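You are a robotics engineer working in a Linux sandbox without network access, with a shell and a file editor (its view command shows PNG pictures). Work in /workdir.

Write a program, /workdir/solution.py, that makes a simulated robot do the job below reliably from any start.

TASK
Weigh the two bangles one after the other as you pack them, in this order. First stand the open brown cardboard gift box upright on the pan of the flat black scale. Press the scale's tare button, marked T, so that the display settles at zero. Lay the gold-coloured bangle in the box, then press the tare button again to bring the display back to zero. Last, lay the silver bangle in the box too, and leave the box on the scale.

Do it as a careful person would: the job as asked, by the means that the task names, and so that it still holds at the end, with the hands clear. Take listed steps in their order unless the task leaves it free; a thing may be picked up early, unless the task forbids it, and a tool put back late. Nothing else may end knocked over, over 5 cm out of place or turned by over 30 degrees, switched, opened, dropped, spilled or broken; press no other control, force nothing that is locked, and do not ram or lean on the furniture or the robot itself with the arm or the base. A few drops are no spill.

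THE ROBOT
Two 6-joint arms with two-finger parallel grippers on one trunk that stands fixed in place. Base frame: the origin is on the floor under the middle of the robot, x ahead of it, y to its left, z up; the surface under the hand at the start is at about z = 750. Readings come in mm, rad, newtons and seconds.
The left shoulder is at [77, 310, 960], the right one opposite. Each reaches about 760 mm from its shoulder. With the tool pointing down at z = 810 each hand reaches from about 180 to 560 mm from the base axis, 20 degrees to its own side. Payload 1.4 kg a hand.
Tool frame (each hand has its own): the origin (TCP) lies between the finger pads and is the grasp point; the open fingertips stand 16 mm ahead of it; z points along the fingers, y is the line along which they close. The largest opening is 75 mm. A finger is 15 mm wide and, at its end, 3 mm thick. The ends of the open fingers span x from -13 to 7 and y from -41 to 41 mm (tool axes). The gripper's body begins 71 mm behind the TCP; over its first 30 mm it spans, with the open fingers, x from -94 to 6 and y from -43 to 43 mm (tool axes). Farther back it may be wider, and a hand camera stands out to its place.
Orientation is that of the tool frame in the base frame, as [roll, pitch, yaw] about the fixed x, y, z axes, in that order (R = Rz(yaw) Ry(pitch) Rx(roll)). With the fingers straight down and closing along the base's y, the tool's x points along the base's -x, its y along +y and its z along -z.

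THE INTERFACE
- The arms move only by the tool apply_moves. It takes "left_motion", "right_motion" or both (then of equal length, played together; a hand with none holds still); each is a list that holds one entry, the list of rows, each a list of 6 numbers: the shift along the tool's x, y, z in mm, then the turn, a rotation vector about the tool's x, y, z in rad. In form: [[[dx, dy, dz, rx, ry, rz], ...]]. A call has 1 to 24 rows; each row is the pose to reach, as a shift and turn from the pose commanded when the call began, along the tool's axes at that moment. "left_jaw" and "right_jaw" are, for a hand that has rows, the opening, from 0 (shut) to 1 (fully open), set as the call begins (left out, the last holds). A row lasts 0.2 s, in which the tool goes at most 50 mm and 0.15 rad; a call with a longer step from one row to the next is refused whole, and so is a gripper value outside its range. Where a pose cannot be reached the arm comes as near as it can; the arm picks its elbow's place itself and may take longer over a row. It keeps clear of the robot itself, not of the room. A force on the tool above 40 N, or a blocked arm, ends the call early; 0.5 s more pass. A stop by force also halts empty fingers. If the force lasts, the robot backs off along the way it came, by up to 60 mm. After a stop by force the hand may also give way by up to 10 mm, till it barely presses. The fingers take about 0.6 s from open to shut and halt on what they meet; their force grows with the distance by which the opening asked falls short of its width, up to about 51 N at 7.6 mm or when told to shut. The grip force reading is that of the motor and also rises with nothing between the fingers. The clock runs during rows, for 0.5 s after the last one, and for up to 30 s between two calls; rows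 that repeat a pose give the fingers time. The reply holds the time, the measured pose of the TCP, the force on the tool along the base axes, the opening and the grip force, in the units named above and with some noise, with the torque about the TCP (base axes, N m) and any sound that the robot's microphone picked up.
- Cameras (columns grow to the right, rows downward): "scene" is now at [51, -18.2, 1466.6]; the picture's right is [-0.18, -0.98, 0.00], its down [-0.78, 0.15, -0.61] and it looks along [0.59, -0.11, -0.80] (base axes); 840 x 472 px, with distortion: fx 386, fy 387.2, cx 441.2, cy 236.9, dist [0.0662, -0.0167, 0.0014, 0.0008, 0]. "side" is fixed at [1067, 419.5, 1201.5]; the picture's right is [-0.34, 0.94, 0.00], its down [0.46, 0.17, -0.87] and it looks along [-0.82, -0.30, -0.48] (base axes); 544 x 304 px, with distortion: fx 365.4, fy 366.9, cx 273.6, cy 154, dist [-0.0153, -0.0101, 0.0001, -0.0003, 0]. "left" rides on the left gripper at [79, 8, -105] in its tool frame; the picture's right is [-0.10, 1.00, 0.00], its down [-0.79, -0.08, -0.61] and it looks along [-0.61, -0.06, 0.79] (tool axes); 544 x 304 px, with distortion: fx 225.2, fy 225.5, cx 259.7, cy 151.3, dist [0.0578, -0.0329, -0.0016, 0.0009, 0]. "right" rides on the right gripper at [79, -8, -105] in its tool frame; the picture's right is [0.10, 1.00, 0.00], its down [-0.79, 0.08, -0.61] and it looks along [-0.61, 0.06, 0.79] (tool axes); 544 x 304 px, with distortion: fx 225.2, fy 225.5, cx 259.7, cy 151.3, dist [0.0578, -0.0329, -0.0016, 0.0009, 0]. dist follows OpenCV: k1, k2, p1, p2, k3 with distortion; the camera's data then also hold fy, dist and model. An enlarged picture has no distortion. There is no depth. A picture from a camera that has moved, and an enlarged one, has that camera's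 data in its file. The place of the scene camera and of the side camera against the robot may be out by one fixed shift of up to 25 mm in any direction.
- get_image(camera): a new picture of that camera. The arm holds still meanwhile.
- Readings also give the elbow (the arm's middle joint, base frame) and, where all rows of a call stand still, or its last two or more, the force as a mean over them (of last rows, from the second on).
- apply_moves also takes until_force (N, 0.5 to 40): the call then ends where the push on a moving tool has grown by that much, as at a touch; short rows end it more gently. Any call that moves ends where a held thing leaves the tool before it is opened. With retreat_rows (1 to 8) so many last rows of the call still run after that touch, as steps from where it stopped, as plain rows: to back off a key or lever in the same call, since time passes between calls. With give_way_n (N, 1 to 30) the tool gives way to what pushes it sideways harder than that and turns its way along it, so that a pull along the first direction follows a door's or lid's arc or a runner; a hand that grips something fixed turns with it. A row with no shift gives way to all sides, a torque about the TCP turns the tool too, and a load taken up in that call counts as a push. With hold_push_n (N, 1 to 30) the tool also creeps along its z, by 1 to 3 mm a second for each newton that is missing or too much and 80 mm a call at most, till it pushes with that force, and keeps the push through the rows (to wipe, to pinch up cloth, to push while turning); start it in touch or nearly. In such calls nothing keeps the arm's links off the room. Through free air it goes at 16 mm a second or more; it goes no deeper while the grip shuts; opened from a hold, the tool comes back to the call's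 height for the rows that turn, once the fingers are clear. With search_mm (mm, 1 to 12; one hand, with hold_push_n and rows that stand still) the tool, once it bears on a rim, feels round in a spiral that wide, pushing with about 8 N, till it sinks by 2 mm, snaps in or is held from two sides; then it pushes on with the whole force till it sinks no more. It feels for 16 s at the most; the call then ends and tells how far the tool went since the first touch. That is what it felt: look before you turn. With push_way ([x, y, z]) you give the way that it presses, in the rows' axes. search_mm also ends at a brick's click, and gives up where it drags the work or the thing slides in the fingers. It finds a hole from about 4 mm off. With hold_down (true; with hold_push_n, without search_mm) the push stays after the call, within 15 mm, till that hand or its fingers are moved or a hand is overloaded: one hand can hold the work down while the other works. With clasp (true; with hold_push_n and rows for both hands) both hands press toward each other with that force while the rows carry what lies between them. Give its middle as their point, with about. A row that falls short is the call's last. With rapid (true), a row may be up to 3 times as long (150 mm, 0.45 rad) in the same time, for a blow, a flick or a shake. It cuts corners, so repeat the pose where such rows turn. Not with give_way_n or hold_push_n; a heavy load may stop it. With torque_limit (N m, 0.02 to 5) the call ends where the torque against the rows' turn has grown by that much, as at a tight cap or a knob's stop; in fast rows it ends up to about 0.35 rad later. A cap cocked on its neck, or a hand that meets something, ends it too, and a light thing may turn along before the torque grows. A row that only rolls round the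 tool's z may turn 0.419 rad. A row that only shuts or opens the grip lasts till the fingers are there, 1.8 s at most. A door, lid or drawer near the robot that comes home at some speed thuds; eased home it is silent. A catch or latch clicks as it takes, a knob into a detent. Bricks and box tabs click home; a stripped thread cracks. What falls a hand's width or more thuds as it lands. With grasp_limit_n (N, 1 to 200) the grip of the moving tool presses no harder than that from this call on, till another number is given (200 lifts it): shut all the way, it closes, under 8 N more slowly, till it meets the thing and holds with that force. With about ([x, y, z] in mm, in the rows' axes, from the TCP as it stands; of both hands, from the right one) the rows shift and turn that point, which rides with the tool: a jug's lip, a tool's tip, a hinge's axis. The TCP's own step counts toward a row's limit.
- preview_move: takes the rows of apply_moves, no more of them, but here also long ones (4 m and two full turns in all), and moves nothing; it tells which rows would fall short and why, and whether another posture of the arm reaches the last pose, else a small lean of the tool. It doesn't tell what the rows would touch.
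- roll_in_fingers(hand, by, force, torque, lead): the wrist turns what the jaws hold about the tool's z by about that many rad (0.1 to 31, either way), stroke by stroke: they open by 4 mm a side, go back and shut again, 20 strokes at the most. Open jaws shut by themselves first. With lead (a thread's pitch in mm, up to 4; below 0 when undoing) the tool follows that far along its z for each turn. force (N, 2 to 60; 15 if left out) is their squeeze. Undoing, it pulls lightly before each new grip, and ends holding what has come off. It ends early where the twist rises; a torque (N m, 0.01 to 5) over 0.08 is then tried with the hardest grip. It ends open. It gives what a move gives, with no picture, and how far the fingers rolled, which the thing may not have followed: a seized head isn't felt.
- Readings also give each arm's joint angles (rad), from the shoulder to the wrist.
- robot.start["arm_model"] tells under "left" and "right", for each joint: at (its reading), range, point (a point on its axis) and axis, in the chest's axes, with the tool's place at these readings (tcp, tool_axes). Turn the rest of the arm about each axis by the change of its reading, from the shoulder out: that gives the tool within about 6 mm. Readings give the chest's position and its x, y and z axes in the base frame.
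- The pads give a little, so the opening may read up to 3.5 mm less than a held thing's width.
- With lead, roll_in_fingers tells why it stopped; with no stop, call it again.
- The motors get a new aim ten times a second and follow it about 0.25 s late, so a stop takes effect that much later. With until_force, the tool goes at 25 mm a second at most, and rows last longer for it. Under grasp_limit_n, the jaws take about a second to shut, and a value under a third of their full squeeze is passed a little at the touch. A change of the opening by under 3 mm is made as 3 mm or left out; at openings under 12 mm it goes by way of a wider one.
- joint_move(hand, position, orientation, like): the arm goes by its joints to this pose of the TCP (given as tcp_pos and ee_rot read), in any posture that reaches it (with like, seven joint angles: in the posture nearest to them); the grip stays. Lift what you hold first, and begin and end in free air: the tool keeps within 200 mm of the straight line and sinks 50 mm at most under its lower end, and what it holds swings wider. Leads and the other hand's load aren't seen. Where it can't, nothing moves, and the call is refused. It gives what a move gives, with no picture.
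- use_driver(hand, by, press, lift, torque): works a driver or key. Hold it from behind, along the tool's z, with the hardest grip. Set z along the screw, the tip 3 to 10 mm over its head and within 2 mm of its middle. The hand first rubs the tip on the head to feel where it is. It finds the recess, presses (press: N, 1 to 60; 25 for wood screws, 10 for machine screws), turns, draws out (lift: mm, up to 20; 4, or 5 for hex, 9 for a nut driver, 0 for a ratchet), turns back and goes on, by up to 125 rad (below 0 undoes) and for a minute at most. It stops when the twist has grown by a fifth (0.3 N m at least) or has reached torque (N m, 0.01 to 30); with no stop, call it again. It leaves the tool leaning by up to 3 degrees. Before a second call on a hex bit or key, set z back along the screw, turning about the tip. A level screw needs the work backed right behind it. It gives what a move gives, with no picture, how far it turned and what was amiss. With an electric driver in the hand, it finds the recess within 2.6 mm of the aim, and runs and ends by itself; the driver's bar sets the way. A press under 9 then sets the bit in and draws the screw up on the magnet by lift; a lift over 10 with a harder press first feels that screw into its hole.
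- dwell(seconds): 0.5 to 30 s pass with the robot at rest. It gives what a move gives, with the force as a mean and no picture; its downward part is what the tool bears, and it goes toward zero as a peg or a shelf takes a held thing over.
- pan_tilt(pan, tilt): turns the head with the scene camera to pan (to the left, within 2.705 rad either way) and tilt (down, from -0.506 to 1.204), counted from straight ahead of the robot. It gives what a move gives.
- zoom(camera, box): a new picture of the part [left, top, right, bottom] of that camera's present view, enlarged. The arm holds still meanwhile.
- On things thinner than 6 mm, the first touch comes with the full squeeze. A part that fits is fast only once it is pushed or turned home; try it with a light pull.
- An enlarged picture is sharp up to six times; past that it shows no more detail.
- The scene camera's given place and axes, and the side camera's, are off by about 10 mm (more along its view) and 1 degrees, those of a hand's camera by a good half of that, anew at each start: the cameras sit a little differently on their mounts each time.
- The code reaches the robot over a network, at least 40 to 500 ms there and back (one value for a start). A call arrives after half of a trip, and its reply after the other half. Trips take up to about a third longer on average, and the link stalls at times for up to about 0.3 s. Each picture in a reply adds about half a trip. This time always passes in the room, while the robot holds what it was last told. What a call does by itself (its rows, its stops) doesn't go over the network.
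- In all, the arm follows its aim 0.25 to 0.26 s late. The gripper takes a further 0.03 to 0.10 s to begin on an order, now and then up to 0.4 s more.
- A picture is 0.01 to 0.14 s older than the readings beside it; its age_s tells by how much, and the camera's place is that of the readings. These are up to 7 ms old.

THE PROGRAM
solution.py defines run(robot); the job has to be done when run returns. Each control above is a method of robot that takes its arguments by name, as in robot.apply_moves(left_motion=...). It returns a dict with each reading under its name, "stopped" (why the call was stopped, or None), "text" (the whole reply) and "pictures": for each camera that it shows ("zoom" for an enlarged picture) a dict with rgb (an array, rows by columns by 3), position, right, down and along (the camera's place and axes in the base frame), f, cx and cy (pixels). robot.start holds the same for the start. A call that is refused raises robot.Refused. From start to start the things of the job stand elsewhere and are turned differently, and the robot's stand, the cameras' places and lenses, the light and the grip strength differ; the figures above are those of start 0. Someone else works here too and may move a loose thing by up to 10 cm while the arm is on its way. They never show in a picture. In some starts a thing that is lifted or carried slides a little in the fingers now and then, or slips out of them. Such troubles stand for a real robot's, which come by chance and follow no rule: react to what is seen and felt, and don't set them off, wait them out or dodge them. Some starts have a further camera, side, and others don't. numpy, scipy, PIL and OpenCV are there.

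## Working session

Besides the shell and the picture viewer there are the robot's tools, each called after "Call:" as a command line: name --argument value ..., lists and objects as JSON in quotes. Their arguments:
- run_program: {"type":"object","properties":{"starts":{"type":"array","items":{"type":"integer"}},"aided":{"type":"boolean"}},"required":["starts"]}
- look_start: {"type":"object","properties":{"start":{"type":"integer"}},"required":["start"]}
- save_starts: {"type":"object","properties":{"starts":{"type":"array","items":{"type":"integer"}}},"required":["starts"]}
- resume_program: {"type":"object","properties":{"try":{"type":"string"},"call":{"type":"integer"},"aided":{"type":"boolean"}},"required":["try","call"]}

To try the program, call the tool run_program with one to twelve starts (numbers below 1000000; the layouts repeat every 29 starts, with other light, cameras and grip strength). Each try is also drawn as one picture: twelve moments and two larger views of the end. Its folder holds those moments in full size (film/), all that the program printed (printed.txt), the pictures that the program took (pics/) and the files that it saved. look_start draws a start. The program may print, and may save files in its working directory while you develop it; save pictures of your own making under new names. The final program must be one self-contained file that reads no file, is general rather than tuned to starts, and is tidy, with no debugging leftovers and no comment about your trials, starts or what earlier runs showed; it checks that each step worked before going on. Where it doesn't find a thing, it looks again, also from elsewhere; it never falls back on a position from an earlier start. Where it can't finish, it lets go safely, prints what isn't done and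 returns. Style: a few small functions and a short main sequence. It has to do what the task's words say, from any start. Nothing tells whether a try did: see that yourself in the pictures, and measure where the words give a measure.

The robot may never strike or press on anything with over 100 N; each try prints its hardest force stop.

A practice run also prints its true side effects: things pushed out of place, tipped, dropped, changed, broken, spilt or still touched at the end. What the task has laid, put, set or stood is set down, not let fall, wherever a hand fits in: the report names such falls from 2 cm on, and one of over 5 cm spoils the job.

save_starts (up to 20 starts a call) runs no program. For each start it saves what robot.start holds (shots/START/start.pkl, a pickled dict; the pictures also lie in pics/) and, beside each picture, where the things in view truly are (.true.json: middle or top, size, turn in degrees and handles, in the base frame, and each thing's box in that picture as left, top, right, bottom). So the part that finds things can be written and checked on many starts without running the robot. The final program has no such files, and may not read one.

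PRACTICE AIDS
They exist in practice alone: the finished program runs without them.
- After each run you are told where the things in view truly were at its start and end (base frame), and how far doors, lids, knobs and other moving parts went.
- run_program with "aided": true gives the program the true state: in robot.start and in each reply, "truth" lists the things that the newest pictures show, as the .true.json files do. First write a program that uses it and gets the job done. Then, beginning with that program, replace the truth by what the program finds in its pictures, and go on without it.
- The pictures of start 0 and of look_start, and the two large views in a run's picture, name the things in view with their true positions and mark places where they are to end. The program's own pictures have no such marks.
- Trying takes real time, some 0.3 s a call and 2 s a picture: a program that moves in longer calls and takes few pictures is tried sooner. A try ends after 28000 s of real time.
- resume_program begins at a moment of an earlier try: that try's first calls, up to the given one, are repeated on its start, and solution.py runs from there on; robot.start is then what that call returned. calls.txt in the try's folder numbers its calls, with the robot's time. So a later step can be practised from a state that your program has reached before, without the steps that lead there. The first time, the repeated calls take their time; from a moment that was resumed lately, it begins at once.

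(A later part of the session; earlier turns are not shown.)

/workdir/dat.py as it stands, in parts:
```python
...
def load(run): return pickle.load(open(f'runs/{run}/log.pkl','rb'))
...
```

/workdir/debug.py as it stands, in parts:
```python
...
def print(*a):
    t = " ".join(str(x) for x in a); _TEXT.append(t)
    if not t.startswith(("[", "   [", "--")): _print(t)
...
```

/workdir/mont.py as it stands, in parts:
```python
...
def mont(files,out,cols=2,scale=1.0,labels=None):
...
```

Call:
run_program --starts '[203,205,207,209,211,213,215,217,219,221,223,225]'

```text
start 203: the program ran to its end; ended at 240 s after 152 calls; force stops 0; side effects: none; picture: runs/016_start203/film.png
truly, at the start (base frame, mm): gift box middle [696.0, 194.0, 764.0], turned -31.0 degrees; kitchen scale pan top [550.0, -55.0, 768.0], turned -135.0 degrees; kitchen scale tare button middle [438.0, -21.0, 769.0], slid to -0.0 (shut 0.0, open 2.0); brass bangle middle [393.0, -107.0, 752.0], turned -142.0 degrees; gift box top [696.0, 194.0, 751.0], turned -31.0 degrees; silver bangle middle [400.0, -262.0, 752.0], turned -135.0 degrees; kitchen scale middle [537.0, -42.0, 759.0], turned -135.0 degrees; pliers middle [595.0, -294.0, 758.0], turned -65.0 degrees; teaspoon middle [488.0, -417.0, 757.0], turned -50.0 degrees; ruler middle [580.0, -410.0, 751.0], turned -43.0 degrees
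truly, at the end (base frame, mm): gift box middle [543.0, -59.0, 782.0], turned -105.0 degrees; kitchen scale pan top [550.0, -55.0, 768.0], turned -135.0 degrees; kitchen scale tare button middle [438.0, -21.0, 769.0], slid to -0.0 (shut 0.0, open 2.0); brass bangle middle [545.0, -58.0, 772.0], turned -155.0 degrees; gift box top [543.0, -59.0, 769.0], turned -105.0 degrees; silver bangle middle [551.0, -55.0, 777.0], turned -131.0 degrees
truly, parts that move: kitchen scale tare button slides from 0 (shut) to 2 (open) mm: -0 at the start, -0 to 2 on the way, -0 at the end; bead organiser lid turns from 0 (shut) to 110 (open) degrees: -0 at the start, -0 to -0 on the way, -0 at the end
Done: both bangles are weighed and lie in the box on the scale.

start 205: the program ran to its end; ended at 286 s after 172 calls; force stops 0; side effects: none; picture: runs/016_start205/film.png
truly, at the start (base frame, mm): gift box middle [607.0, 228.0, 764.0], turned -38.0 degrees; kitchen scale pan top [550.0, 16.0, 768.0], turned -135.0 degrees; kitchen scale tare button middle [438.0, 50.0, 769.0], slid to -0.0 (shut 0.0, open 2.0); brass bangle middle [426.0, -76.0, 752.0], turned -82.0 degrees; gift box top [607.0, 228.0, 751.0], turned -38.0 degrees; silver bangle middle [404.0, -207.0, 752.0], turned -36.0 degrees; pliers middle [595.0, -223.0, 758.0], turned -65.0 degrees; teaspoon middle [488.0, -346.0, 757.0], turned -50.0 degrees; kitchen scale middle [537.0, 28.0, 759.0], turned -135.0 degrees; ruler middle [580.0, -339.0, 751.0], turned -43.0 degrees
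truly, at the end (base frame, mm): gift box middle [546.0, 12.0, 782.0], turned -14.0 degrees; kitchen scale pan top [550.0, 16.0, 768.0], turned -135.0 degrees; kitchen scale tare button middle [438.0, 50.0, 769.0], slid to -0.0 (shut 0.0, open 2.0); brass bangle middle [552.0, 12.0, 772.0], turned -67.0 degrees; gift box top [546.0, 12.0, 769.0], turned -14.0 degrees; silver bangle middle [547.0, 15.0, 777.0], turned -36.0 degrees
truly, parts that move: kitchen scale tare button slides from 0 (shut) to 2 (open) mm: -0 at the start, -0 to 1.8 on the way, -0 at the end; bead organiser lid turns from 0 (shut) to 110 (open) degrees: -0 at the start, -0 to -0 on the way, -0 at the end; middle left bead cabinet drawer slides from 0 (shut) to 125 (open) mm: 0 at the start, 0 to 0 on the way, 0 at the end; middle right bead cabinet drawer slides from 0 (shut) to 125 (open) mm: 0 at the start, 0 to 0 on the way, 0 at the end; top third bead cabinet drawer slides from 0 (shut) to 125 (open) mm: 0 at the start, 0 to 0 on the way, 0 at the end; middle third bead cabinet drawer slides from 0 (shut) to 125 (open) mm: 0 at the start, 0 to 0 on the way, 0 at the end; bottom third bead cabinet drawer slides from 0 (shut) to 125 (open) mm: 0 at the start, 0 to 0 on the way, 0 at the end
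Setback: it is out of the left arm's reach
Done: both bangles are weighed and lie in the box on the scale.

start 207: the program ran to its end; ended at 261 s after 152 calls; force stops 0; side effects: none; picture: runs/016_start207/film.png
truly, at the start (base frame, mm): gift box middle [707.0, 148.0, 764.0], turned -166.0 degrees; kitchen scale pan top [550.0, 16.0, 768.0], turned -135.0 degrees; kitchen scale tare button middle [438.0, 50.0, 769.0], slid to -0.0 (shut 0.0, open 2.0); brass bangle middle [355.0, -45.0, 752.0], turned -111.0 degrees; gift box top [707.0, 148.0, 751.0], turned -166.0 degrees; silver bangle middle [362.0, -212.0, 752.0], turned -22.0 degrees; kitchen scale middle [537.0, 28.0, 759.0], turned -135.0 degrees; teaspoon middle [488.0, -346.0, 757.0], turned -50.0 degrees; pliers middle [595.0, -223.0, 758.0], turned -65.0 degrees; ruler middle [580.0, -339.0, 751.0], turned -43.0 degrees
truly, at the end (base frame, mm): gift box middle [544.0, 10.0, 782.0], turned 171.0 degrees; kitchen scale pan top [550.0, 16.0, 768.0], turned -135.0 degrees; kitchen scale tare button middle [438.0, 50.0, 769.0], slid to -0.0 (shut 0.0, open 2.0); brass bangle middle [552.0, 7.0, 772.0], turned -87.0 degrees; gift box top [544.0, 10.0, 769.0], turned 171.0 degrees; silver bangle middle [546.0, 12.0, 777.0], turned -16.0 degrees
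truly, parts that move: kitchen scale tare button slides from 0 (shut) to 2 (open) mm: -0 at the start, -0 to 2 on the way, -0 at the end; bead organiser lid turns from 0 (shut) to 110 (open) degrees: -0 at the start, -0 to -0 on the way, -0 at the end; middle left bead cabinet drawer slides from 0 (shut) to 125 (open) mm: 0 at the start, 0 to 0 on the way, 0 at the end; top right bead cabinet drawer slides from 0 (shut) to 125 (open) mm: 0 at the start, 0 to 0 on the way, 0 at the end; middle right bead cabinet drawer slides from 0 (shut) to 125 (open) mm: 0 at the start, 0 to 0 on the way, 0 at the end; top third bead cabinet drawer slides from 0 (shut) to 125 (open) mm: 0 at the start, 0 to 0 on the way, 0 at the end; middle third bead cabinet drawer slides from 0 (shut) to 125 (open) mm: 0 at the start, 0 to 0 on the way, 0 at the end
Done: both bangles are weighed and lie in the box on the scale.

start 209: the program ran to its end; ended at 294 s after 147 calls; force stops 0; side effects: none; picture: runs/016_start209/film.png
truly, at the start (base frame, mm): gift box middle [607.0, 215.0, 764.0], turned -144.0 degrees; kitchen scale pan top [479.0, -55.0, 768.0], turned -135.0 degrees; kitchen scale tare button middle [367.0, -21.0, 769.0], slid to -0.0 (shut 0.0, open 2.0); brass bangle middle [338.0, -124.0, 752.0], turned 49.0 degrees; gift box top [607.0, 215.0, 751.0], turned -144.0 degrees; silver bangle middle [339.0, -269.0, 752.0], turned -160.0 degrees; kitchen scale middle [467.0, -42.0, 759.0], turned -135.0 degrees; pliers middle [524.0, -294.0, 758.0], turned -65.0 degrees; teaspoon middle [417.0, -417.0, 757.0], turned -50.0 degrees; ruler middle [509.0, -410.0, 751.0], turned -43.0 degrees
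truly, at the end (base frame, mm): gift box middle [472.0, -55.0, 782.0], turned -147.0 degrees; kitchen scale pan top [479.0, -55.0, 768.0], turned -135.0 degrees; kitchen scale tare button middle [367.0, -21.0, 769.0], slid to -0.0 (shut 0.0, open 2.0); brass bangle middle [474.0, -55.0, 772.0], turned 48.0 degrees; gift box top [472.0, -55.0, 769.0], turned -147.0 degrees; silver bangle middle [475.0, -56.0, 777.0], turned -158.0 degrees
truly, parts that move: kitchen scale tare button slides from 0 (shut) to 2 (open) mm: -0 at the start, -0 to 1.4 on the way, -0 at the end; bead organiser lid turns from 0 (shut) to 110 (open) degrees: -0 at the start, -0 to -0 on the way, -0 at the end; top right bead cabinet drawer slides from 0 (shut) to 125 (open) mm: 0 at the start, 0 to 0 on the way, 0 at the end; middle right bead cabinet drawer slides from 0 (shut) to 125 (open) mm: 0 at the start, 0 to 0 on the way, 0 at the end; top third bead cabinet drawer slides from 0 (shut) to 125 (open) mm: 0 at the start, 0 to 0 on the way, 0 at the end
Done: both bangles are weighed and lie in the box on the scale.

start 211: the program ran to its end; ended at 313 s after 153 calls; force stops 0; side effects: none; picture: runs/016_start211/film.png
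truly, at the start (base frame, mm): gift box middle [619.0, 139.0, 764.0], turned 92.0 degrees; kitchen scale pan top [550.0, -55.0, 768.0], turned -135.0 degrees; kitchen scale tare button middle [438.0, -21.0, 769.0], slid to -0.0 (shut 0.0, open 2.0); brass bangle middle [365.0, -286.0, 752.0], turned -97.0 degrees; gift box top [619.0, 139.0, 751.0], turned 92.0 degrees; silver bangle middle [325.0, -170.0, 752.0], turned -58.0 degrees; kitchen scale middle [537.0, -42.0, 759.0], turned -135.0 degrees; pliers middle [595.0, -294.0, 758.0], turned -65.0 degrees; teaspoon middle [488.0, -417.0, 757.0], turned -50.0 degrees; ruler middle [580.0, -410.0, 751.0], turned -43.0 degrees
truly, at the end (base frame, mm): gift box middle [549.0, -59.0, 782.0], turned 75.0 degrees; kitchen scale pan top [550.0, -55.0, 768.0], turned -135.0 degrees; kitchen scale tare button middle [438.0, -21.0, 769.0], slid to -0.0 (shut 0.0, open 2.0); brass bangle middle [554.0, -56.0, 772.0], turned -99.0 degrees; gift box top [549.0, -59.0, 769.0], turned 75.0 degrees; silver bangle middle [554.0, -58.0, 777.0], turned -60.0 degrees
truly, parts that move: kitchen scale tare button slides from 0 (shut) to 2 (open) mm: -0 at the start, -0 to 1.7 on the way, -0 at the end; bead organiser lid turns from 0 (shut) to 110 (open) degrees: -0 at the start, -0 to -0 on the way, -0 at the end
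Done: both bangles are weighed and lie in the box on the scale.

start 213: the program ran to its end; ended at 257 s after 159 calls; force stops 0; side effects: none; picture: runs/016_start213/film.png
truly, at the start (base frame, mm): gift box middle [638.0, 291.0, 764.0], turned -130.0 degrees; kitchen scale pan top [479.0, 16.0, 768.0], turned -135.0 degrees; kitchen scale tare button middle [367.0, 50.0, 769.0], slid to -0.0 (shut 0.0, open 2.0); brass bangle middle [248.0, -81.0, 752.0], turned 100.0 degrees; gift box top [638.0, 291.0, 751.0], turned -130.0 degrees; silver bangle middle [300.0, -247.0, 752.0], turned -165.0 degrees; kitchen scale middle [467.0, 28.0, 759.0], turned -135.0 degrees; pliers middle [524.0, -223.0, 758.0], turned -65.0 degrees; teaspoon middle [417.0, -346.0, 757.0], turned -50.0 degrees; ruler middle [509.0, -339.0, 751.0], turned -43.0 degrees
truly, at the end (base frame, mm): gift box middle [477.0, 13.0, 782.0], turned -97.0 degrees; kitchen scale pan top [479.0, 16.0, 768.0], turned -135.0 degrees; kitchen scale tare button middle [367.0, 50.0, 769.0], slid to -0.0 (shut 0.0, open 2.0); brass bangle middle [479.0, 10.0, 772.0], turned -131.0 degrees; gift box top [477.0, 13.0, 769.0], turned -97.0 degrees; silver bangle middle [480.0, 17.0, 777.0], turned -157.0 degrees
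truly, parts that move: kitchen scale tare button slides from 0 (shut) to 2 (open) mm: -0 at the start, -0 to 1.4 on the way, -0 at the end; bead organiser lid turns from 0 (shut) to 110 (open) degrees: -0 at the start, -0 to -0 on the way, -0 at the end; middle right bead cabinet drawer slides from 0 (shut) to 125 (open) mm: 0 at the start, 0 to 0 on the way, 0 at the end; bottom right bead cabinet drawer slides from 0 (shut) to 125 (open) mm: 0 at the start, 0 to 0 on the way, 0 at the end; bottom third bead cabinet drawer slides from 0 (shut) to 125 (open) mm: 0 at the start, 0 to 0 on the way, 0 at the end; top second bead cabinet drawer slides from 0 (shut) to 125 (open) mm: 0 at the start, 0 to 0 on the way, 0 at the end; middle second bead cabinet drawer slides from 0 (shut) to 125 (open) mm: 0 at the start, 0 to 0 on the way, 0 at the end; bottom second bead cabinet drawer slides from 0 (shut) to 125 (open) mm: 0 at the start, 0 to 0 on the way, 0 at the end
Done: both bangles are weighed and lie in the box on the scale.

start 215: the program ran to its end; ended at 270 s after 168 calls; force stops 0; side effects: none; picture: runs/016_start215/film.png
truly, at the start (base frame, mm): gift box middle [706.0, 93.0, 764.0], turned -148.0 degrees; kitchen scale pan top [479.0, -55.0, 768.0], turned -135.0 degrees; kitchen scale tare button middle [367.0, -20.0, 769.0], slid to -0.0 (shut 0.0, open 2.0); brass bangle middle [233.0, -205.0, 752.0], turned -60.0 degrees; gift box top [706.0, 93.0, 751.0], turned -148.0 degrees; silver bangle middle [327.0, -146.0, 752.0], turned 157.0 degrees; kitchen scale middle [467.0, -42.0, 759.0], turned -135.0 degrees; pliers middle [524.0, -294.0, 758.0], turned -65.0 degrees; teaspoon middle [417.0, -417.0, 757.0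], turned -50.0 degrees; ruler middle [509.0, -410.0, 751.0], turned -43.0 degrees
truly, at the end (base frame, mm): gift box middle [477.0, -54.0, 782.0], turned -136.0 degrees; kitchen scale pan top [479.0, -55.0, 768.0], turned -135.0 degrees; kitchen scale tare button middle [367.0, -20.0, 769.0], slid to -0.0 (shut 0.0, open 2.0); brass bangle middle [472.0, -55.0, 772.0], turned 5.0 degrees; gift box top [477.0, -54.0, 769.0], turned -136.0 degrees; silver bangle middle [478.0, -52.0, 777.0], turned 161.0 degrees
truly, parts that move: kitchen scale tare button slides from 0 (shut) to 2 (open) mm: -0 at the start, -0 to 2 on the way, -0 at the end; 4 mm gold ring lid turns from 0 (shut) to 105 (open) degrees: -0 at the start, -0 to -0 on the way, -0 at the end; bead organiser lid turns from 0 (shut) to 110 (open) degrees: -0 at the start, -0 to -0 on the way, -0 at the end; middle second bead cabinet drawer slides from 0 (shut) to 125 (open) mm: 0 at the start, 0 to 0 on the way, 0 at the end; middle left bead cabinet drawer slides from 0 (shut) to 125 (open) mm: 0 at the start, 0 to 0 on the way, 0 at the end; top left bead cabinet drawer slides from 0 (shut) to 125 (open) mm: 0 at the start, 0 to 0 on the way, 0 at the end; bottom second bead cabinet drawer slides from 0 (shut) to 125 (open) mm: 0 at the start, 0 to 0 on the way, 0 at the end
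Done: both bangles are weighed and lie in the box on the scale.

start 217: the program ran to its end; ended at 257 s after 157 calls; force stops 0; side effects: none; picture: runs/016_start217/film.png
truly, at the start (base frame, mm): gift box middle [719.0, 210.0, 764.0], turned -18.0 degrees; kitchen scale pan top [515.0, 51.0, 768.0], turned -135.0 degrees; kitchen scale tare button middle [402.0, 86.0, 769.0], slid to -0.0 (shut 0.0, open 2.0); brass bangle middle [332.0, 34.0, 752.0], turned -123.0 degrees; gift box top [719.0, 210.0, 751.0], turned -18.0 degrees; silver bangle middle [315.0, -140.0, 752.0], turned -44.0 degrees; kitchen scale middle [502.0, 64.0, 759.0], turned -135.0 degrees; pliers middle [559.0, -188.0, 758.0], turned -65.0 degrees; teaspoon middle [453.0, -311.0, 757.0], turned -50.0 degrees; ruler middle [545.0, -304.0, 751.0], turned -43.0 degrees
truly, at the end (base frame, mm): gift box middle [510.0, 52.0, 782.0], turned 17.0 degrees; kitchen scale pan top [515.0, 51.0, 768.0], turned -135.0 degrees; kitchen scale tare button middle [402.0, 86.0, 769.0], slid to -0.0 (shut 0.0, open 2.0); brass bangle middle [514.0, 53.0, 772.0], turned -128.0 degrees; gift box top [510.0, 52.0, 769.0], turned 17.0 degrees; silver bangle middle [515.0, 48.0, 777.0], turned 0.0 degrees
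truly, parts that move: kitchen scale tare button slides from 0 (shut) to 2 (open) mm: -0 at the start, -0 to 1.7 on the way, -0 at the end; bead organiser lid turns from 0 (shut) to 110 (open) degrees: -0 at the start, -0 to -0 on the way, -0 at the end
Done: both bangles are weighed and lie in the box on the scale.

start 219: the program ran to its end; ended at 247 s after 160 calls; force stops 0; side effects: none; picture: runs/016_start219/film.png
truly, at the start (base frame, mm): gift box middle [662.0, 277.0, 764.0], turned 46.0 degrees; kitchen scale pan top [515.0, 51.0, 768.0], turned -135.0 degrees; kitchen scale tare button middle [402.0, 86.0, 769.0], slid to -0.0 (shut 0.0, open 2.0); brass bangle middle [245.0, -89.0, 752.0], turned -44.0 degrees; gift box top [662.0, 277.0, 751.0], turned 46.0 degrees; silver bangle middle [356.0, -161.0, 752.0], turned 179.0 degrees; pliers middle [559.0, -188.0, 758.0], turned -65.0 degrees; kitchen scale middle [502.0, 64.0, 759.0], turned -135.0 degrees; teaspoon middle [453.0, -311.0, 757.0], turned -50.0 degrees; ruler middle [544.0, -304.0, 751.0], turned -43.0 degrees
truly, at the end (base frame, mm): gift box middle [512.0, 54.0, 782.0], turned 15.0 degrees; kitchen scale pan top [515.0, 51.0, 768.0], turned -135.0 degrees; kitchen scale tare button middle [402.0, 86.0, 769.0], slid to -0.0 (shut 0.0, open 2.0); brass bangle middle [515.0, 50.0, 772.0], turned 90.0 degrees; gift box top [512.0, 54.0, 769.0], turned 15.0 degrees; silver bangle middle [514.0, 53.0, 777.0], turned -151.0 degrees
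truly, parts that move: kitchen scale tare button slides from 0 (shut) to 2 (open) mm: -0 at the start, -0 to 1.7 on the way, -0 at the end; bead organiser lid turns from 0 (shut) to 110 (open) degrees: -0 at the start, -0 to -0 on the way, -0 at the end
Done: both bangles are weighed and lie in the box on the scale.

start 221: the program ran to its end; ended at 219 s after 150 calls; force stops 0; side effects: none; picture: runs/016_start221/film.png
truly, at the start (base frame, mm): gift box middle [659.0, 166.0, 764.0], turned -53.0 degrees; kitchen scale pan top [550.0, 16.0, 768.0], turned -135.0 degrees; kitchen scale tare button middle [438.0, 50.0, 769.0], slid to -0.0 (shut 0.0, open 2.0); brass bangle middle [344.0, -117.0, 752.0], turned -139.0 degrees; gift box top [659.0, 166.0, 751.0], turned -53.0 degrees; silver bangle middle [437.0, -171.0, 752.0], turned -33.0 degrees; teaspoon middle [488.0, -346.0, 757.0], turned -50.0 degrees; pliers middle [595.0, -223.0, 758.0], turned -65.0 degrees; kitchen scale middle [537.0, 28.0, 759.0], turned -135.0 degrees; ruler middle [580.0, -339.0, 751.0], turned -43.0 degrees
truly, at the end (base frame, mm): gift box middle [544.0, 13.0, 782.0], turned -14.0 degrees; kitchen scale pan top [550.0, 16.0, 768.0], turned -135.0 degrees; kitchen scale tare button middle [438.0, 50.0, 769.0], slid to -0.0 (shut 0.0, open 2.0); brass bangle middle [547.0, 11.0, 772.0], turned -119.0 degrees; gift box top [544.0, 13.0, 769.0], turned -14.0 degrees; silver bangle middle [546.0, 17.0, 777.0], turned -32.0 degrees
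truly, parts that move: kitchen scale tare button slides from 0 (shut) to 2 (open) mm: -0 at the start, -0 to 1.1 on the way, -0 at the end; bead organiser lid turns from 0 (shut) to 110 (open) degrees: -0 at the start, -0 to -0 on the way, -0 at the end; middle left bead cabinet drawer slides from 0 (shut) to 125 (open) mm: 0 at the start, 0 to 0 on the way, 0 at the end; middle third bead cabinet drawer slides from 0 (shut) to 125 (open) mm: 0 at the start, 0 to 0 on the way, 0 at the end; bottom right bead cabinet drawer slides from 0 (shut) to 125 (open) mm: 0 at the start, 0 to 0 on the way, 0 at the end; bottom third bead cabinet drawer slides from 0 (shut) to 125 (open) mm: 0 at the start, 0 to 0 on the way, 0 at the end
Done: both bangles are weighed and lie in the box on the scale.

start 223: the program ran to its end; ended at 250 s after 141 calls; force stops 0; side effects: none; picture: runs/016_start223/film.png
truly, at the start (base frame, mm): gift box middle [266.0, 611.0, 764.0], turned 15.0 degrees; kitchen scale pan top [328.0, 350.0, 768.0], turned -90.0 degrees; kitchen scale tare button middle [224.0, 295.0, 769.0], slid to -0.0 (shut 0.0, open 2.0); brass bangle middle [217.0, 63.0, 752.0], turned 159.0 degrees; gift box top [266.0, 611.0, 751.0], turned 15.0 degrees; silver bangle middle [328.0, 74.0, 752.0], turned 105.0 degrees; kitchen scale middle [310.0, 350.0, 759.0], turned -90.0 degrees; teaspoon middle [540.0, 50.0, 757.0], turned -5.0 degrees; pliers middle [528.0, 212.0, 758.0], turned -20.0 degrees; ruler middle [600.0, 120.0, 751.0], turned 2.0 degrees; rose pendant middle [530.0, 715.0, 769.0], turned -90.0 degrees
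truly, at the end (base frame, mm): gift box middle [331.0, 350.0, 782.0], turned 15.0 degrees; kitchen scale pan top [328.0, 350.0, 768.0], turned -90.0 degrees; kitchen scale tare button middle [224.0, 295.0, 769.0], slid to -0.0 (shut 0.0, open 2.0); brass bangle middle [326.0, 349.0, 772.0], turned 163.0 degrees; gift box top [331.0, 350.0, 769.0], turned 15.0 degrees; silver bangle middle [327.0, 351.0, 777.0], turned 79.0 degrees
truly, parts that move: kitchen scale tare button slides from 0 (shut) to 2 (open) mm: -0 at the start, -0 to 2 on the way, -0 at the end; bead organiser lid turns from 0 (shut) to 110 (open) degrees: -0 at the start, -0 to -0 on the way, -0 at the end; 4 mm gold ring lid turns from 0 (shut) to 105 (open) degrees: -0 at the start, -0 to -0 on the way, -0 at the end; 4 mm silver ring lid turns from 0 (shut) to 105 (open) degrees: -0 at the start, -0 to -0 on the way, -0 at the end; 6 mm gold ring lid turns from 0 (shut) to 105 (open) degrees: -0 at the start, -0 to -0 on the way, -0 at the end
Done: both bangles are weighed and lie in the box on the scale.

start 225: the program ran to its end; ended at 247 s after 143 calls; force stops 0; side effects: none; picture: runs/016_start225/film.png
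truly, at the start (base frame, mm): gift box middle [421.0, 697.0, 764.0], turned 66.0 degrees; kitchen scale pan top [428.0, 350.0, 768.0], turned -90.0 degrees; kitchen scale tare button middle [324.0, 295.0, 769.0], slid to -0.0 (shut 0.0, open 2.0); brass bangle middle [369.0, 73.0, 752.0], turned -138.0 degrees; gift box top [421.0, 697.0, 751.0], turned 66.0 degrees; silver bangle middle [408.0, 199.0, 752.0], turned 77.0 degrees; kitchen scale middle [410.0, 350.0, 759.0], turned -90.0 degrees; teaspoon middle [640.0, 50.0, 757.0], turned -5.0 degrees; pliers middle [628.0, 212.0, 758.0], turned -20.0 degrees
truly, at the end (base frame, mm): gift box middle [429.0, 354.0, 782.0], turned 65.0 degrees; kitchen scale pan top [428.0, 350.0, 768.0], turned -90.0 degrees; kitchen scale tare button middle [324.0, 295.0, 769.0], slid to -0.0 (shut 0.0, open 2.0); brass bangle middle [424.0, 354.0, 772.0], turned -132.0 degrees; gift box top [429.0, 354.0, 769.0], turned 65.0 degrees; silver bangle middle [425.0, 352.0, 777.0], turned 70.0 degrees
truly, parts that move: kitchen scale tare button slides from 0 (shut) to 2 (open) mm: -0 at the start, -0 to 2 on the way, -0 at the end; bead organiser lid turns from 0 (shut) to 110 (open) degrees: -0 at the start, -0 to -0 on the way, -0 at the end; 4 mm gold ring lid turns from 0 (shut) to 105 (open) degrees: -0 at the start, -0 to -0 on the way, -0 at the end; 5 mm gold ring lid turns from 0 (shut) to 105 (open) degrees: -0 at the start, -0 to -0 on the way, -0 at the end; 6 mm gold ring lid turns from 0 (shut) to 105 (open) degrees: -0 at the start, -0 to -0 on the way, -0 at the end; 6 mm silver ring lid turns from 0 (shut) to 105 (open) degrees: -0 at the start, -0 to -0 on the way, -0 at the end
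Done: both bangles are weighed and lie in the box on the scale.
```

```bash
cd /workdir && cat runs/016_start205/calls.txt | cut -c1-170 | sed -n 55,115p; ls runs/016_start205/pics | head -3; cat runs/016_start205/pics/*_zoom.json | head -c 600
```

```text
55 113.4 s apply_moves
56 117.1 s apply_moves
57 117.2 s zoom
58 117.6 s zoom
59 117.9 s zoom
60 118.2 s zoom
61 124.0 s apply_moves
62 126.5 s apply_moves
63 126.7 s zoom
64 128.9 s apply_moves
65 129.1 s zoom
66 131.1 s apply_moves
67 132.0 s apply_moves
68 132.9 s apply_moves
69 134.5 s apply_moves
70 136.7 s dwell
71 136.8 s zoom
72 137.1 s zoom
73 138.3 s apply_moves
74 143.8 s apply_moves
75 146.4 s apply_moves
76 146.6 s zoom
77 146.9 s zoom
78 147.2 s zoom
79 147.4 s zoom
80 147.7 s zoom
81 148.8 s zoom
82 154.9 s apply_moves
83 158.0 s apply_moves
84 158.3 s zoom
85 161.3 s apply_moves
86 161.5 s zoom
87 164.0 s apply_moves
88 164.1 s zoom
89 166.0 s apply_moves
90 166.1 s zoom
91 168.3 s apply_moves
92 168.5 s zoom
93 170.2 s apply_moves
94 170.3 s zoom
95 172.3 s apply_moves
96 172.5 s zoom
97 174.5 s apply_moves
98 175.4 s apply_moves
99 176.3 s apply_moves
100 177.2 s apply_moves
101 178.2 s apply_moves
102 180.7 s apply_moves
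103 182.0 s apply_moves
104 182.2 s zoom
105 185.2 s apply_moves
106 185.3 s zoom
107 185.7 s zoom
108 189.2 s apply_moves
109 190.1 s apply_moves
110 191.0 s apply_moves
111 191.8 s apply_moves
112 192.9 s apply_moves
113 194.6 s apply_moves
114 196.5 s apply_moves
115 197.6 s apply_moves
000_left.json
000_left.png
000_right.json
{"position": [16.7, 577.8, 1088.2], "right": [-0.9993, -0.0289, 0.0207], "down": [-0.0033, 0.6557, 0.755], "along": [-0.0355, 0.7545, -0.6553], "f": 592.6, "cx": 270.2, "cy": 158.1, "age_s": 0.037}{"position": [15.8, -578.8, 1087.1], "right": [0.999, -0.0364, -0.0283], "down": [-0.0026, -0.6577, 0.7533], "along": [-0.046, -0.7524, -0.657], "f": 598.2, "cx": 272.7, "cy": 154.1, "age_s": 0.034}{"position": [48.0, 19.2, 1463.7], "right": [0.1998, -0.9798, 0.0], "down": [-0.7975, -0.1627, -0.581], "along": [0.5693, 0.1161, -0.8139], "f": 336.6, "cx": 432.1, "cy": 238.7, "age_s": 0.015}{"position":
```

```bash
cd /workdir && cat mont.py | head -30; grep -n "dwell" runs/016_start203/calls.txt | cut -c1-120; tail -8 runs/016_start203/calls.txt | cut -c1-160; ls runs/016_start203/pics | tail -6
```

```text
import sys,cv2,numpy as np
def mont(files,out,cols=2,scale=1.0,labels=None):
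    ims=[cv2.imread(f) if isinstance(f,str) else f for f in files]
    ims=[cv2.resize(i,None,fx=scale,fy=scale,interpolation=cv2.INTER_AREA if scale<1 else cv2.INTER_CUBIC) for i in ims]
    h=max(i.shape[0] for i in ims); w=max(i.shape[1] for i in ims)
    rows=(len(ims)+cols-1)//cols
    M=np.zeros((rows*h,cols*w,3),np.uint8)
    for k,i in enumerate(ims):
        if labels: cv2.putText(i,str(labels[k]),(5,18),cv2.FONT_HERSHEY_SIMPLEX,0.55,(0,0,255),2)
        M[(k//cols)*h:(k//cols)*h+i.shape[0],(k%cols)*w:(k%cols)*w+i.shape[1]]=i
    cv2.imwrite(out,M)
59:59 107.4 s dwell
111:111 183.2 s dwell
145 229.8 s apply_moves
146 230.9 s apply_moves
147 231.0 s zoom
148 231.3 s zoom
149 236.9 s apply_moves
150 239.7 s apply_moves
151 239.9 s zoom
152 240.1 s zoom
175_zoom.json
175_zoom.png
179_zoom.json
179_zoom.png
180_zoom.json
180_zoom.png
```

```bash
cd /workdir && cat > chk.py <<'E'
import sys,glob,json,cv2,numpy as np
from mont import mont
ims=[];lab=[]
for run in sorted(glob.glob(f'runs/{sys.argv[1]}_start*')):
    calls=[l.split()[3] for l in open(run+'/calls.txt') if l.split() and l.split()[0].isdigit()]
    pics=sorted(glob.glob(run+'/pics/*_zoom.png')); z=[i for i,c in enumerate(calls) if c=='zoom']
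    assert len(z)==len(pics),(run,len(z),len(pics))
    head=[(i,p) for i,p in zip(z,pics) if json.load(open(p[:-3]+'json'))['position'][2]>1300]
    picks=[[p for i,p in head if i>d][0] for d,c in enumerate(calls) if c=='dwell']
    if len(picks)!=2: print(run,'presses',len(picks))
    for p,t in zip([picks[0],picks[-1],head[-2][1]],('tare 1','tare 2','end')):
        im=cv2.imread(p); h,w=im.shape[:2]; im=im[int(.06*h):int(.94*h),int(w/2-.5*h):int(w/2+.5*h)]
        ims.append(cv2.resize(im,(270,238),interpolation=cv2.INTER_AREA)); lab.append(run.split('start')[1]+' '+t)
mont(ims,'v/s.png',cols=6,labels=lab)
E
python3 chk.py 016
```

```text
(no output)
```

View /workdir/v/s.png

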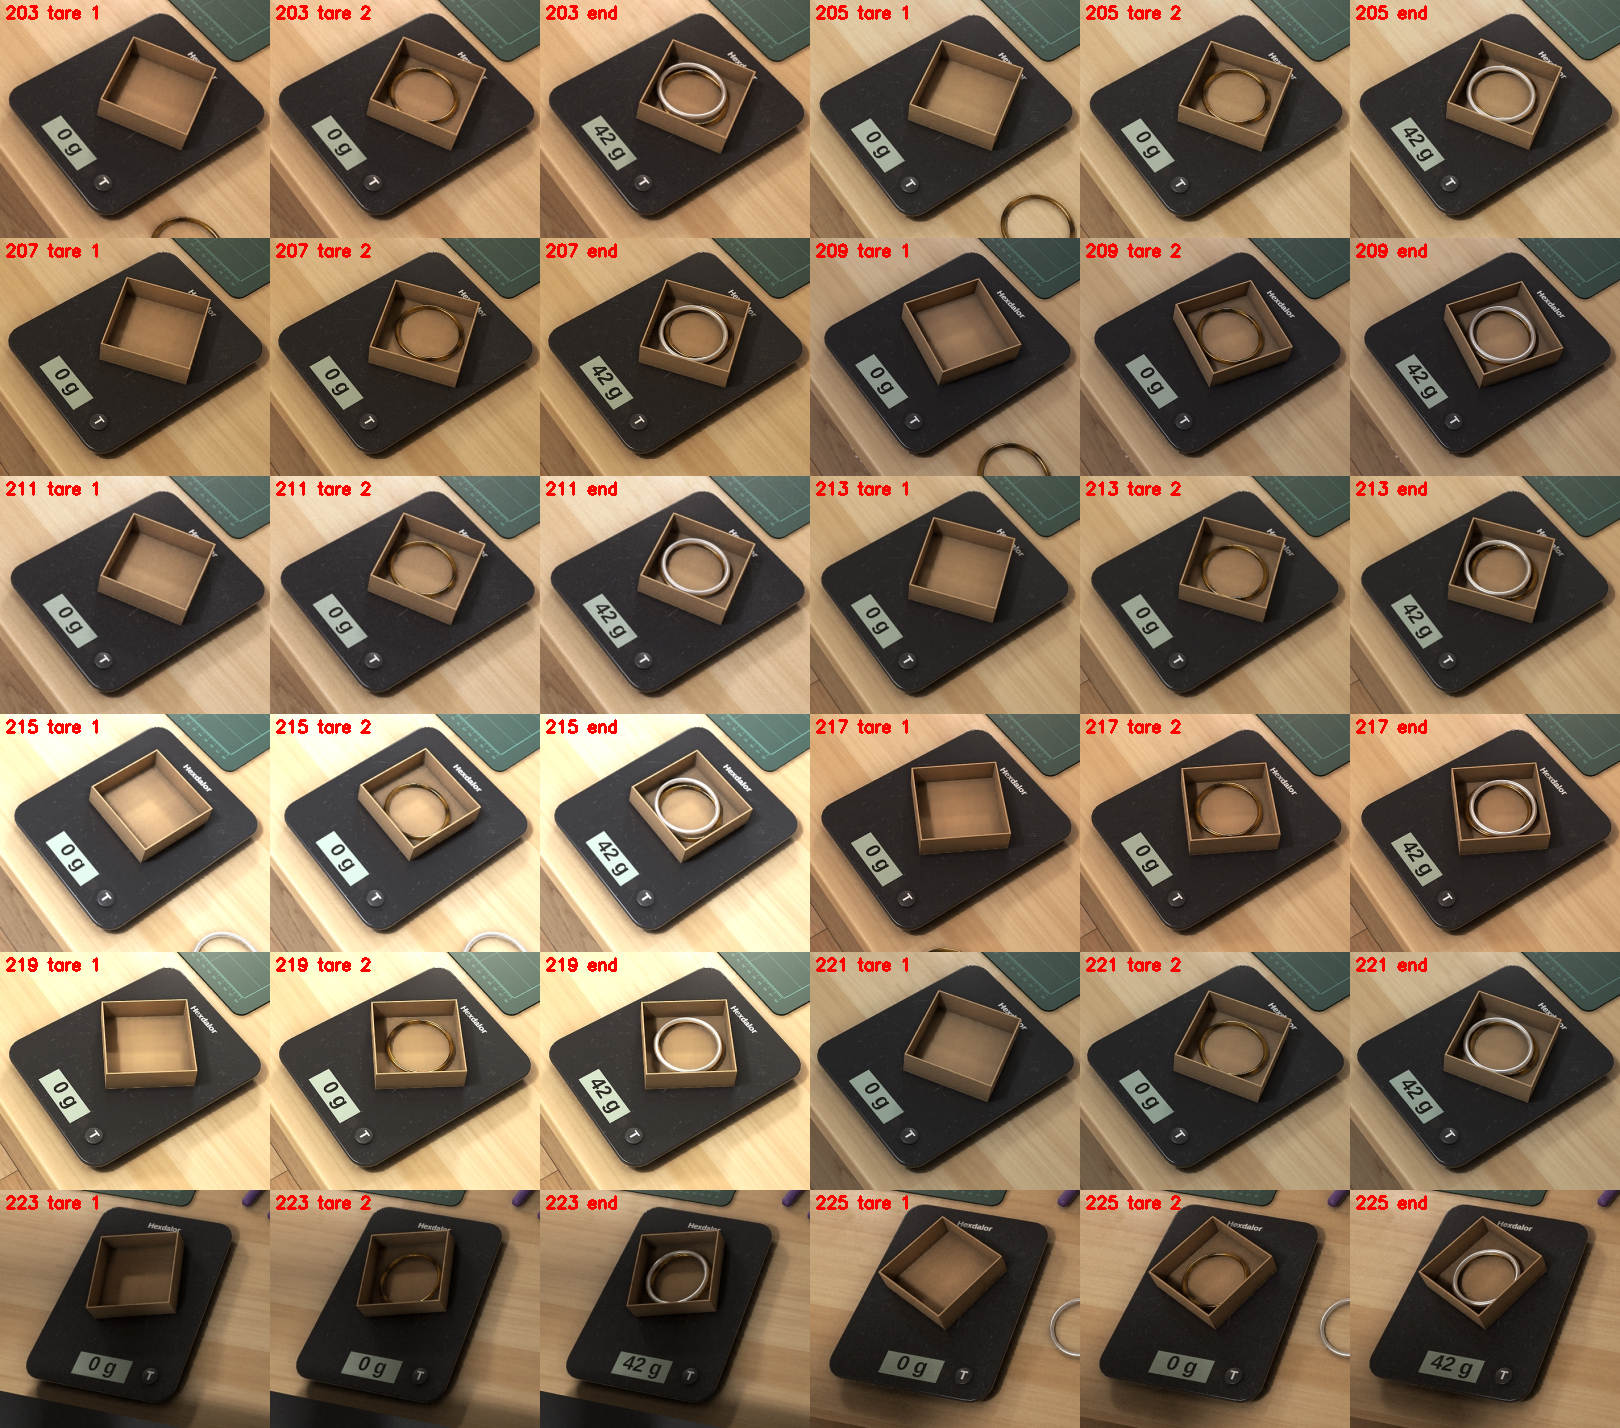

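View /workdir/runs/016_start205/film.png

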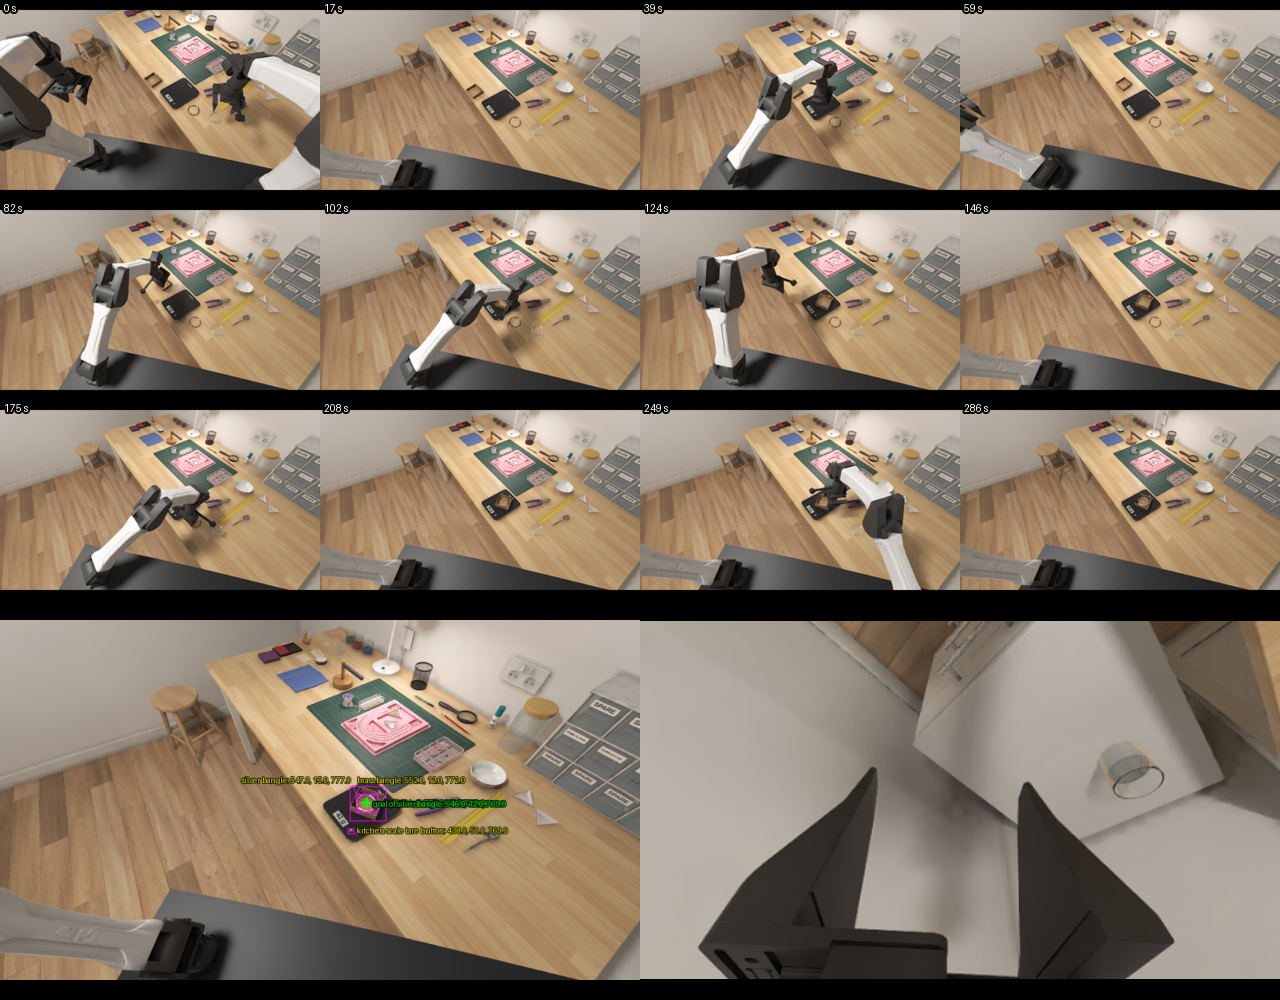

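```bash
cd /workdir && python3 - <<'E'
import glob,json,cv2
from mont import mont
run='runs/016_start205'
calls=[l.split()[3] for l in open(run+'/calls.txt') if l.split() and l.split()[0].isdigit()]
pics=sorted(glob.glob(run+'/pics/*_zoom.png')); z=[i+1 for i,c in enumerate(calls) if c=='zoom']
S=[(i,p) for i,p in zip(z,pics) if 14<=i<=36]
mont([cv2.resize(cv2.imread(p),(400,225)) for i,p in S],'v/s205.png',cols=4,labels=[i for i,p in S])
E
md5sum solution.py
```

```text
5dc75889027bcaa846c6e9fa0a85edb2  solution.py
```

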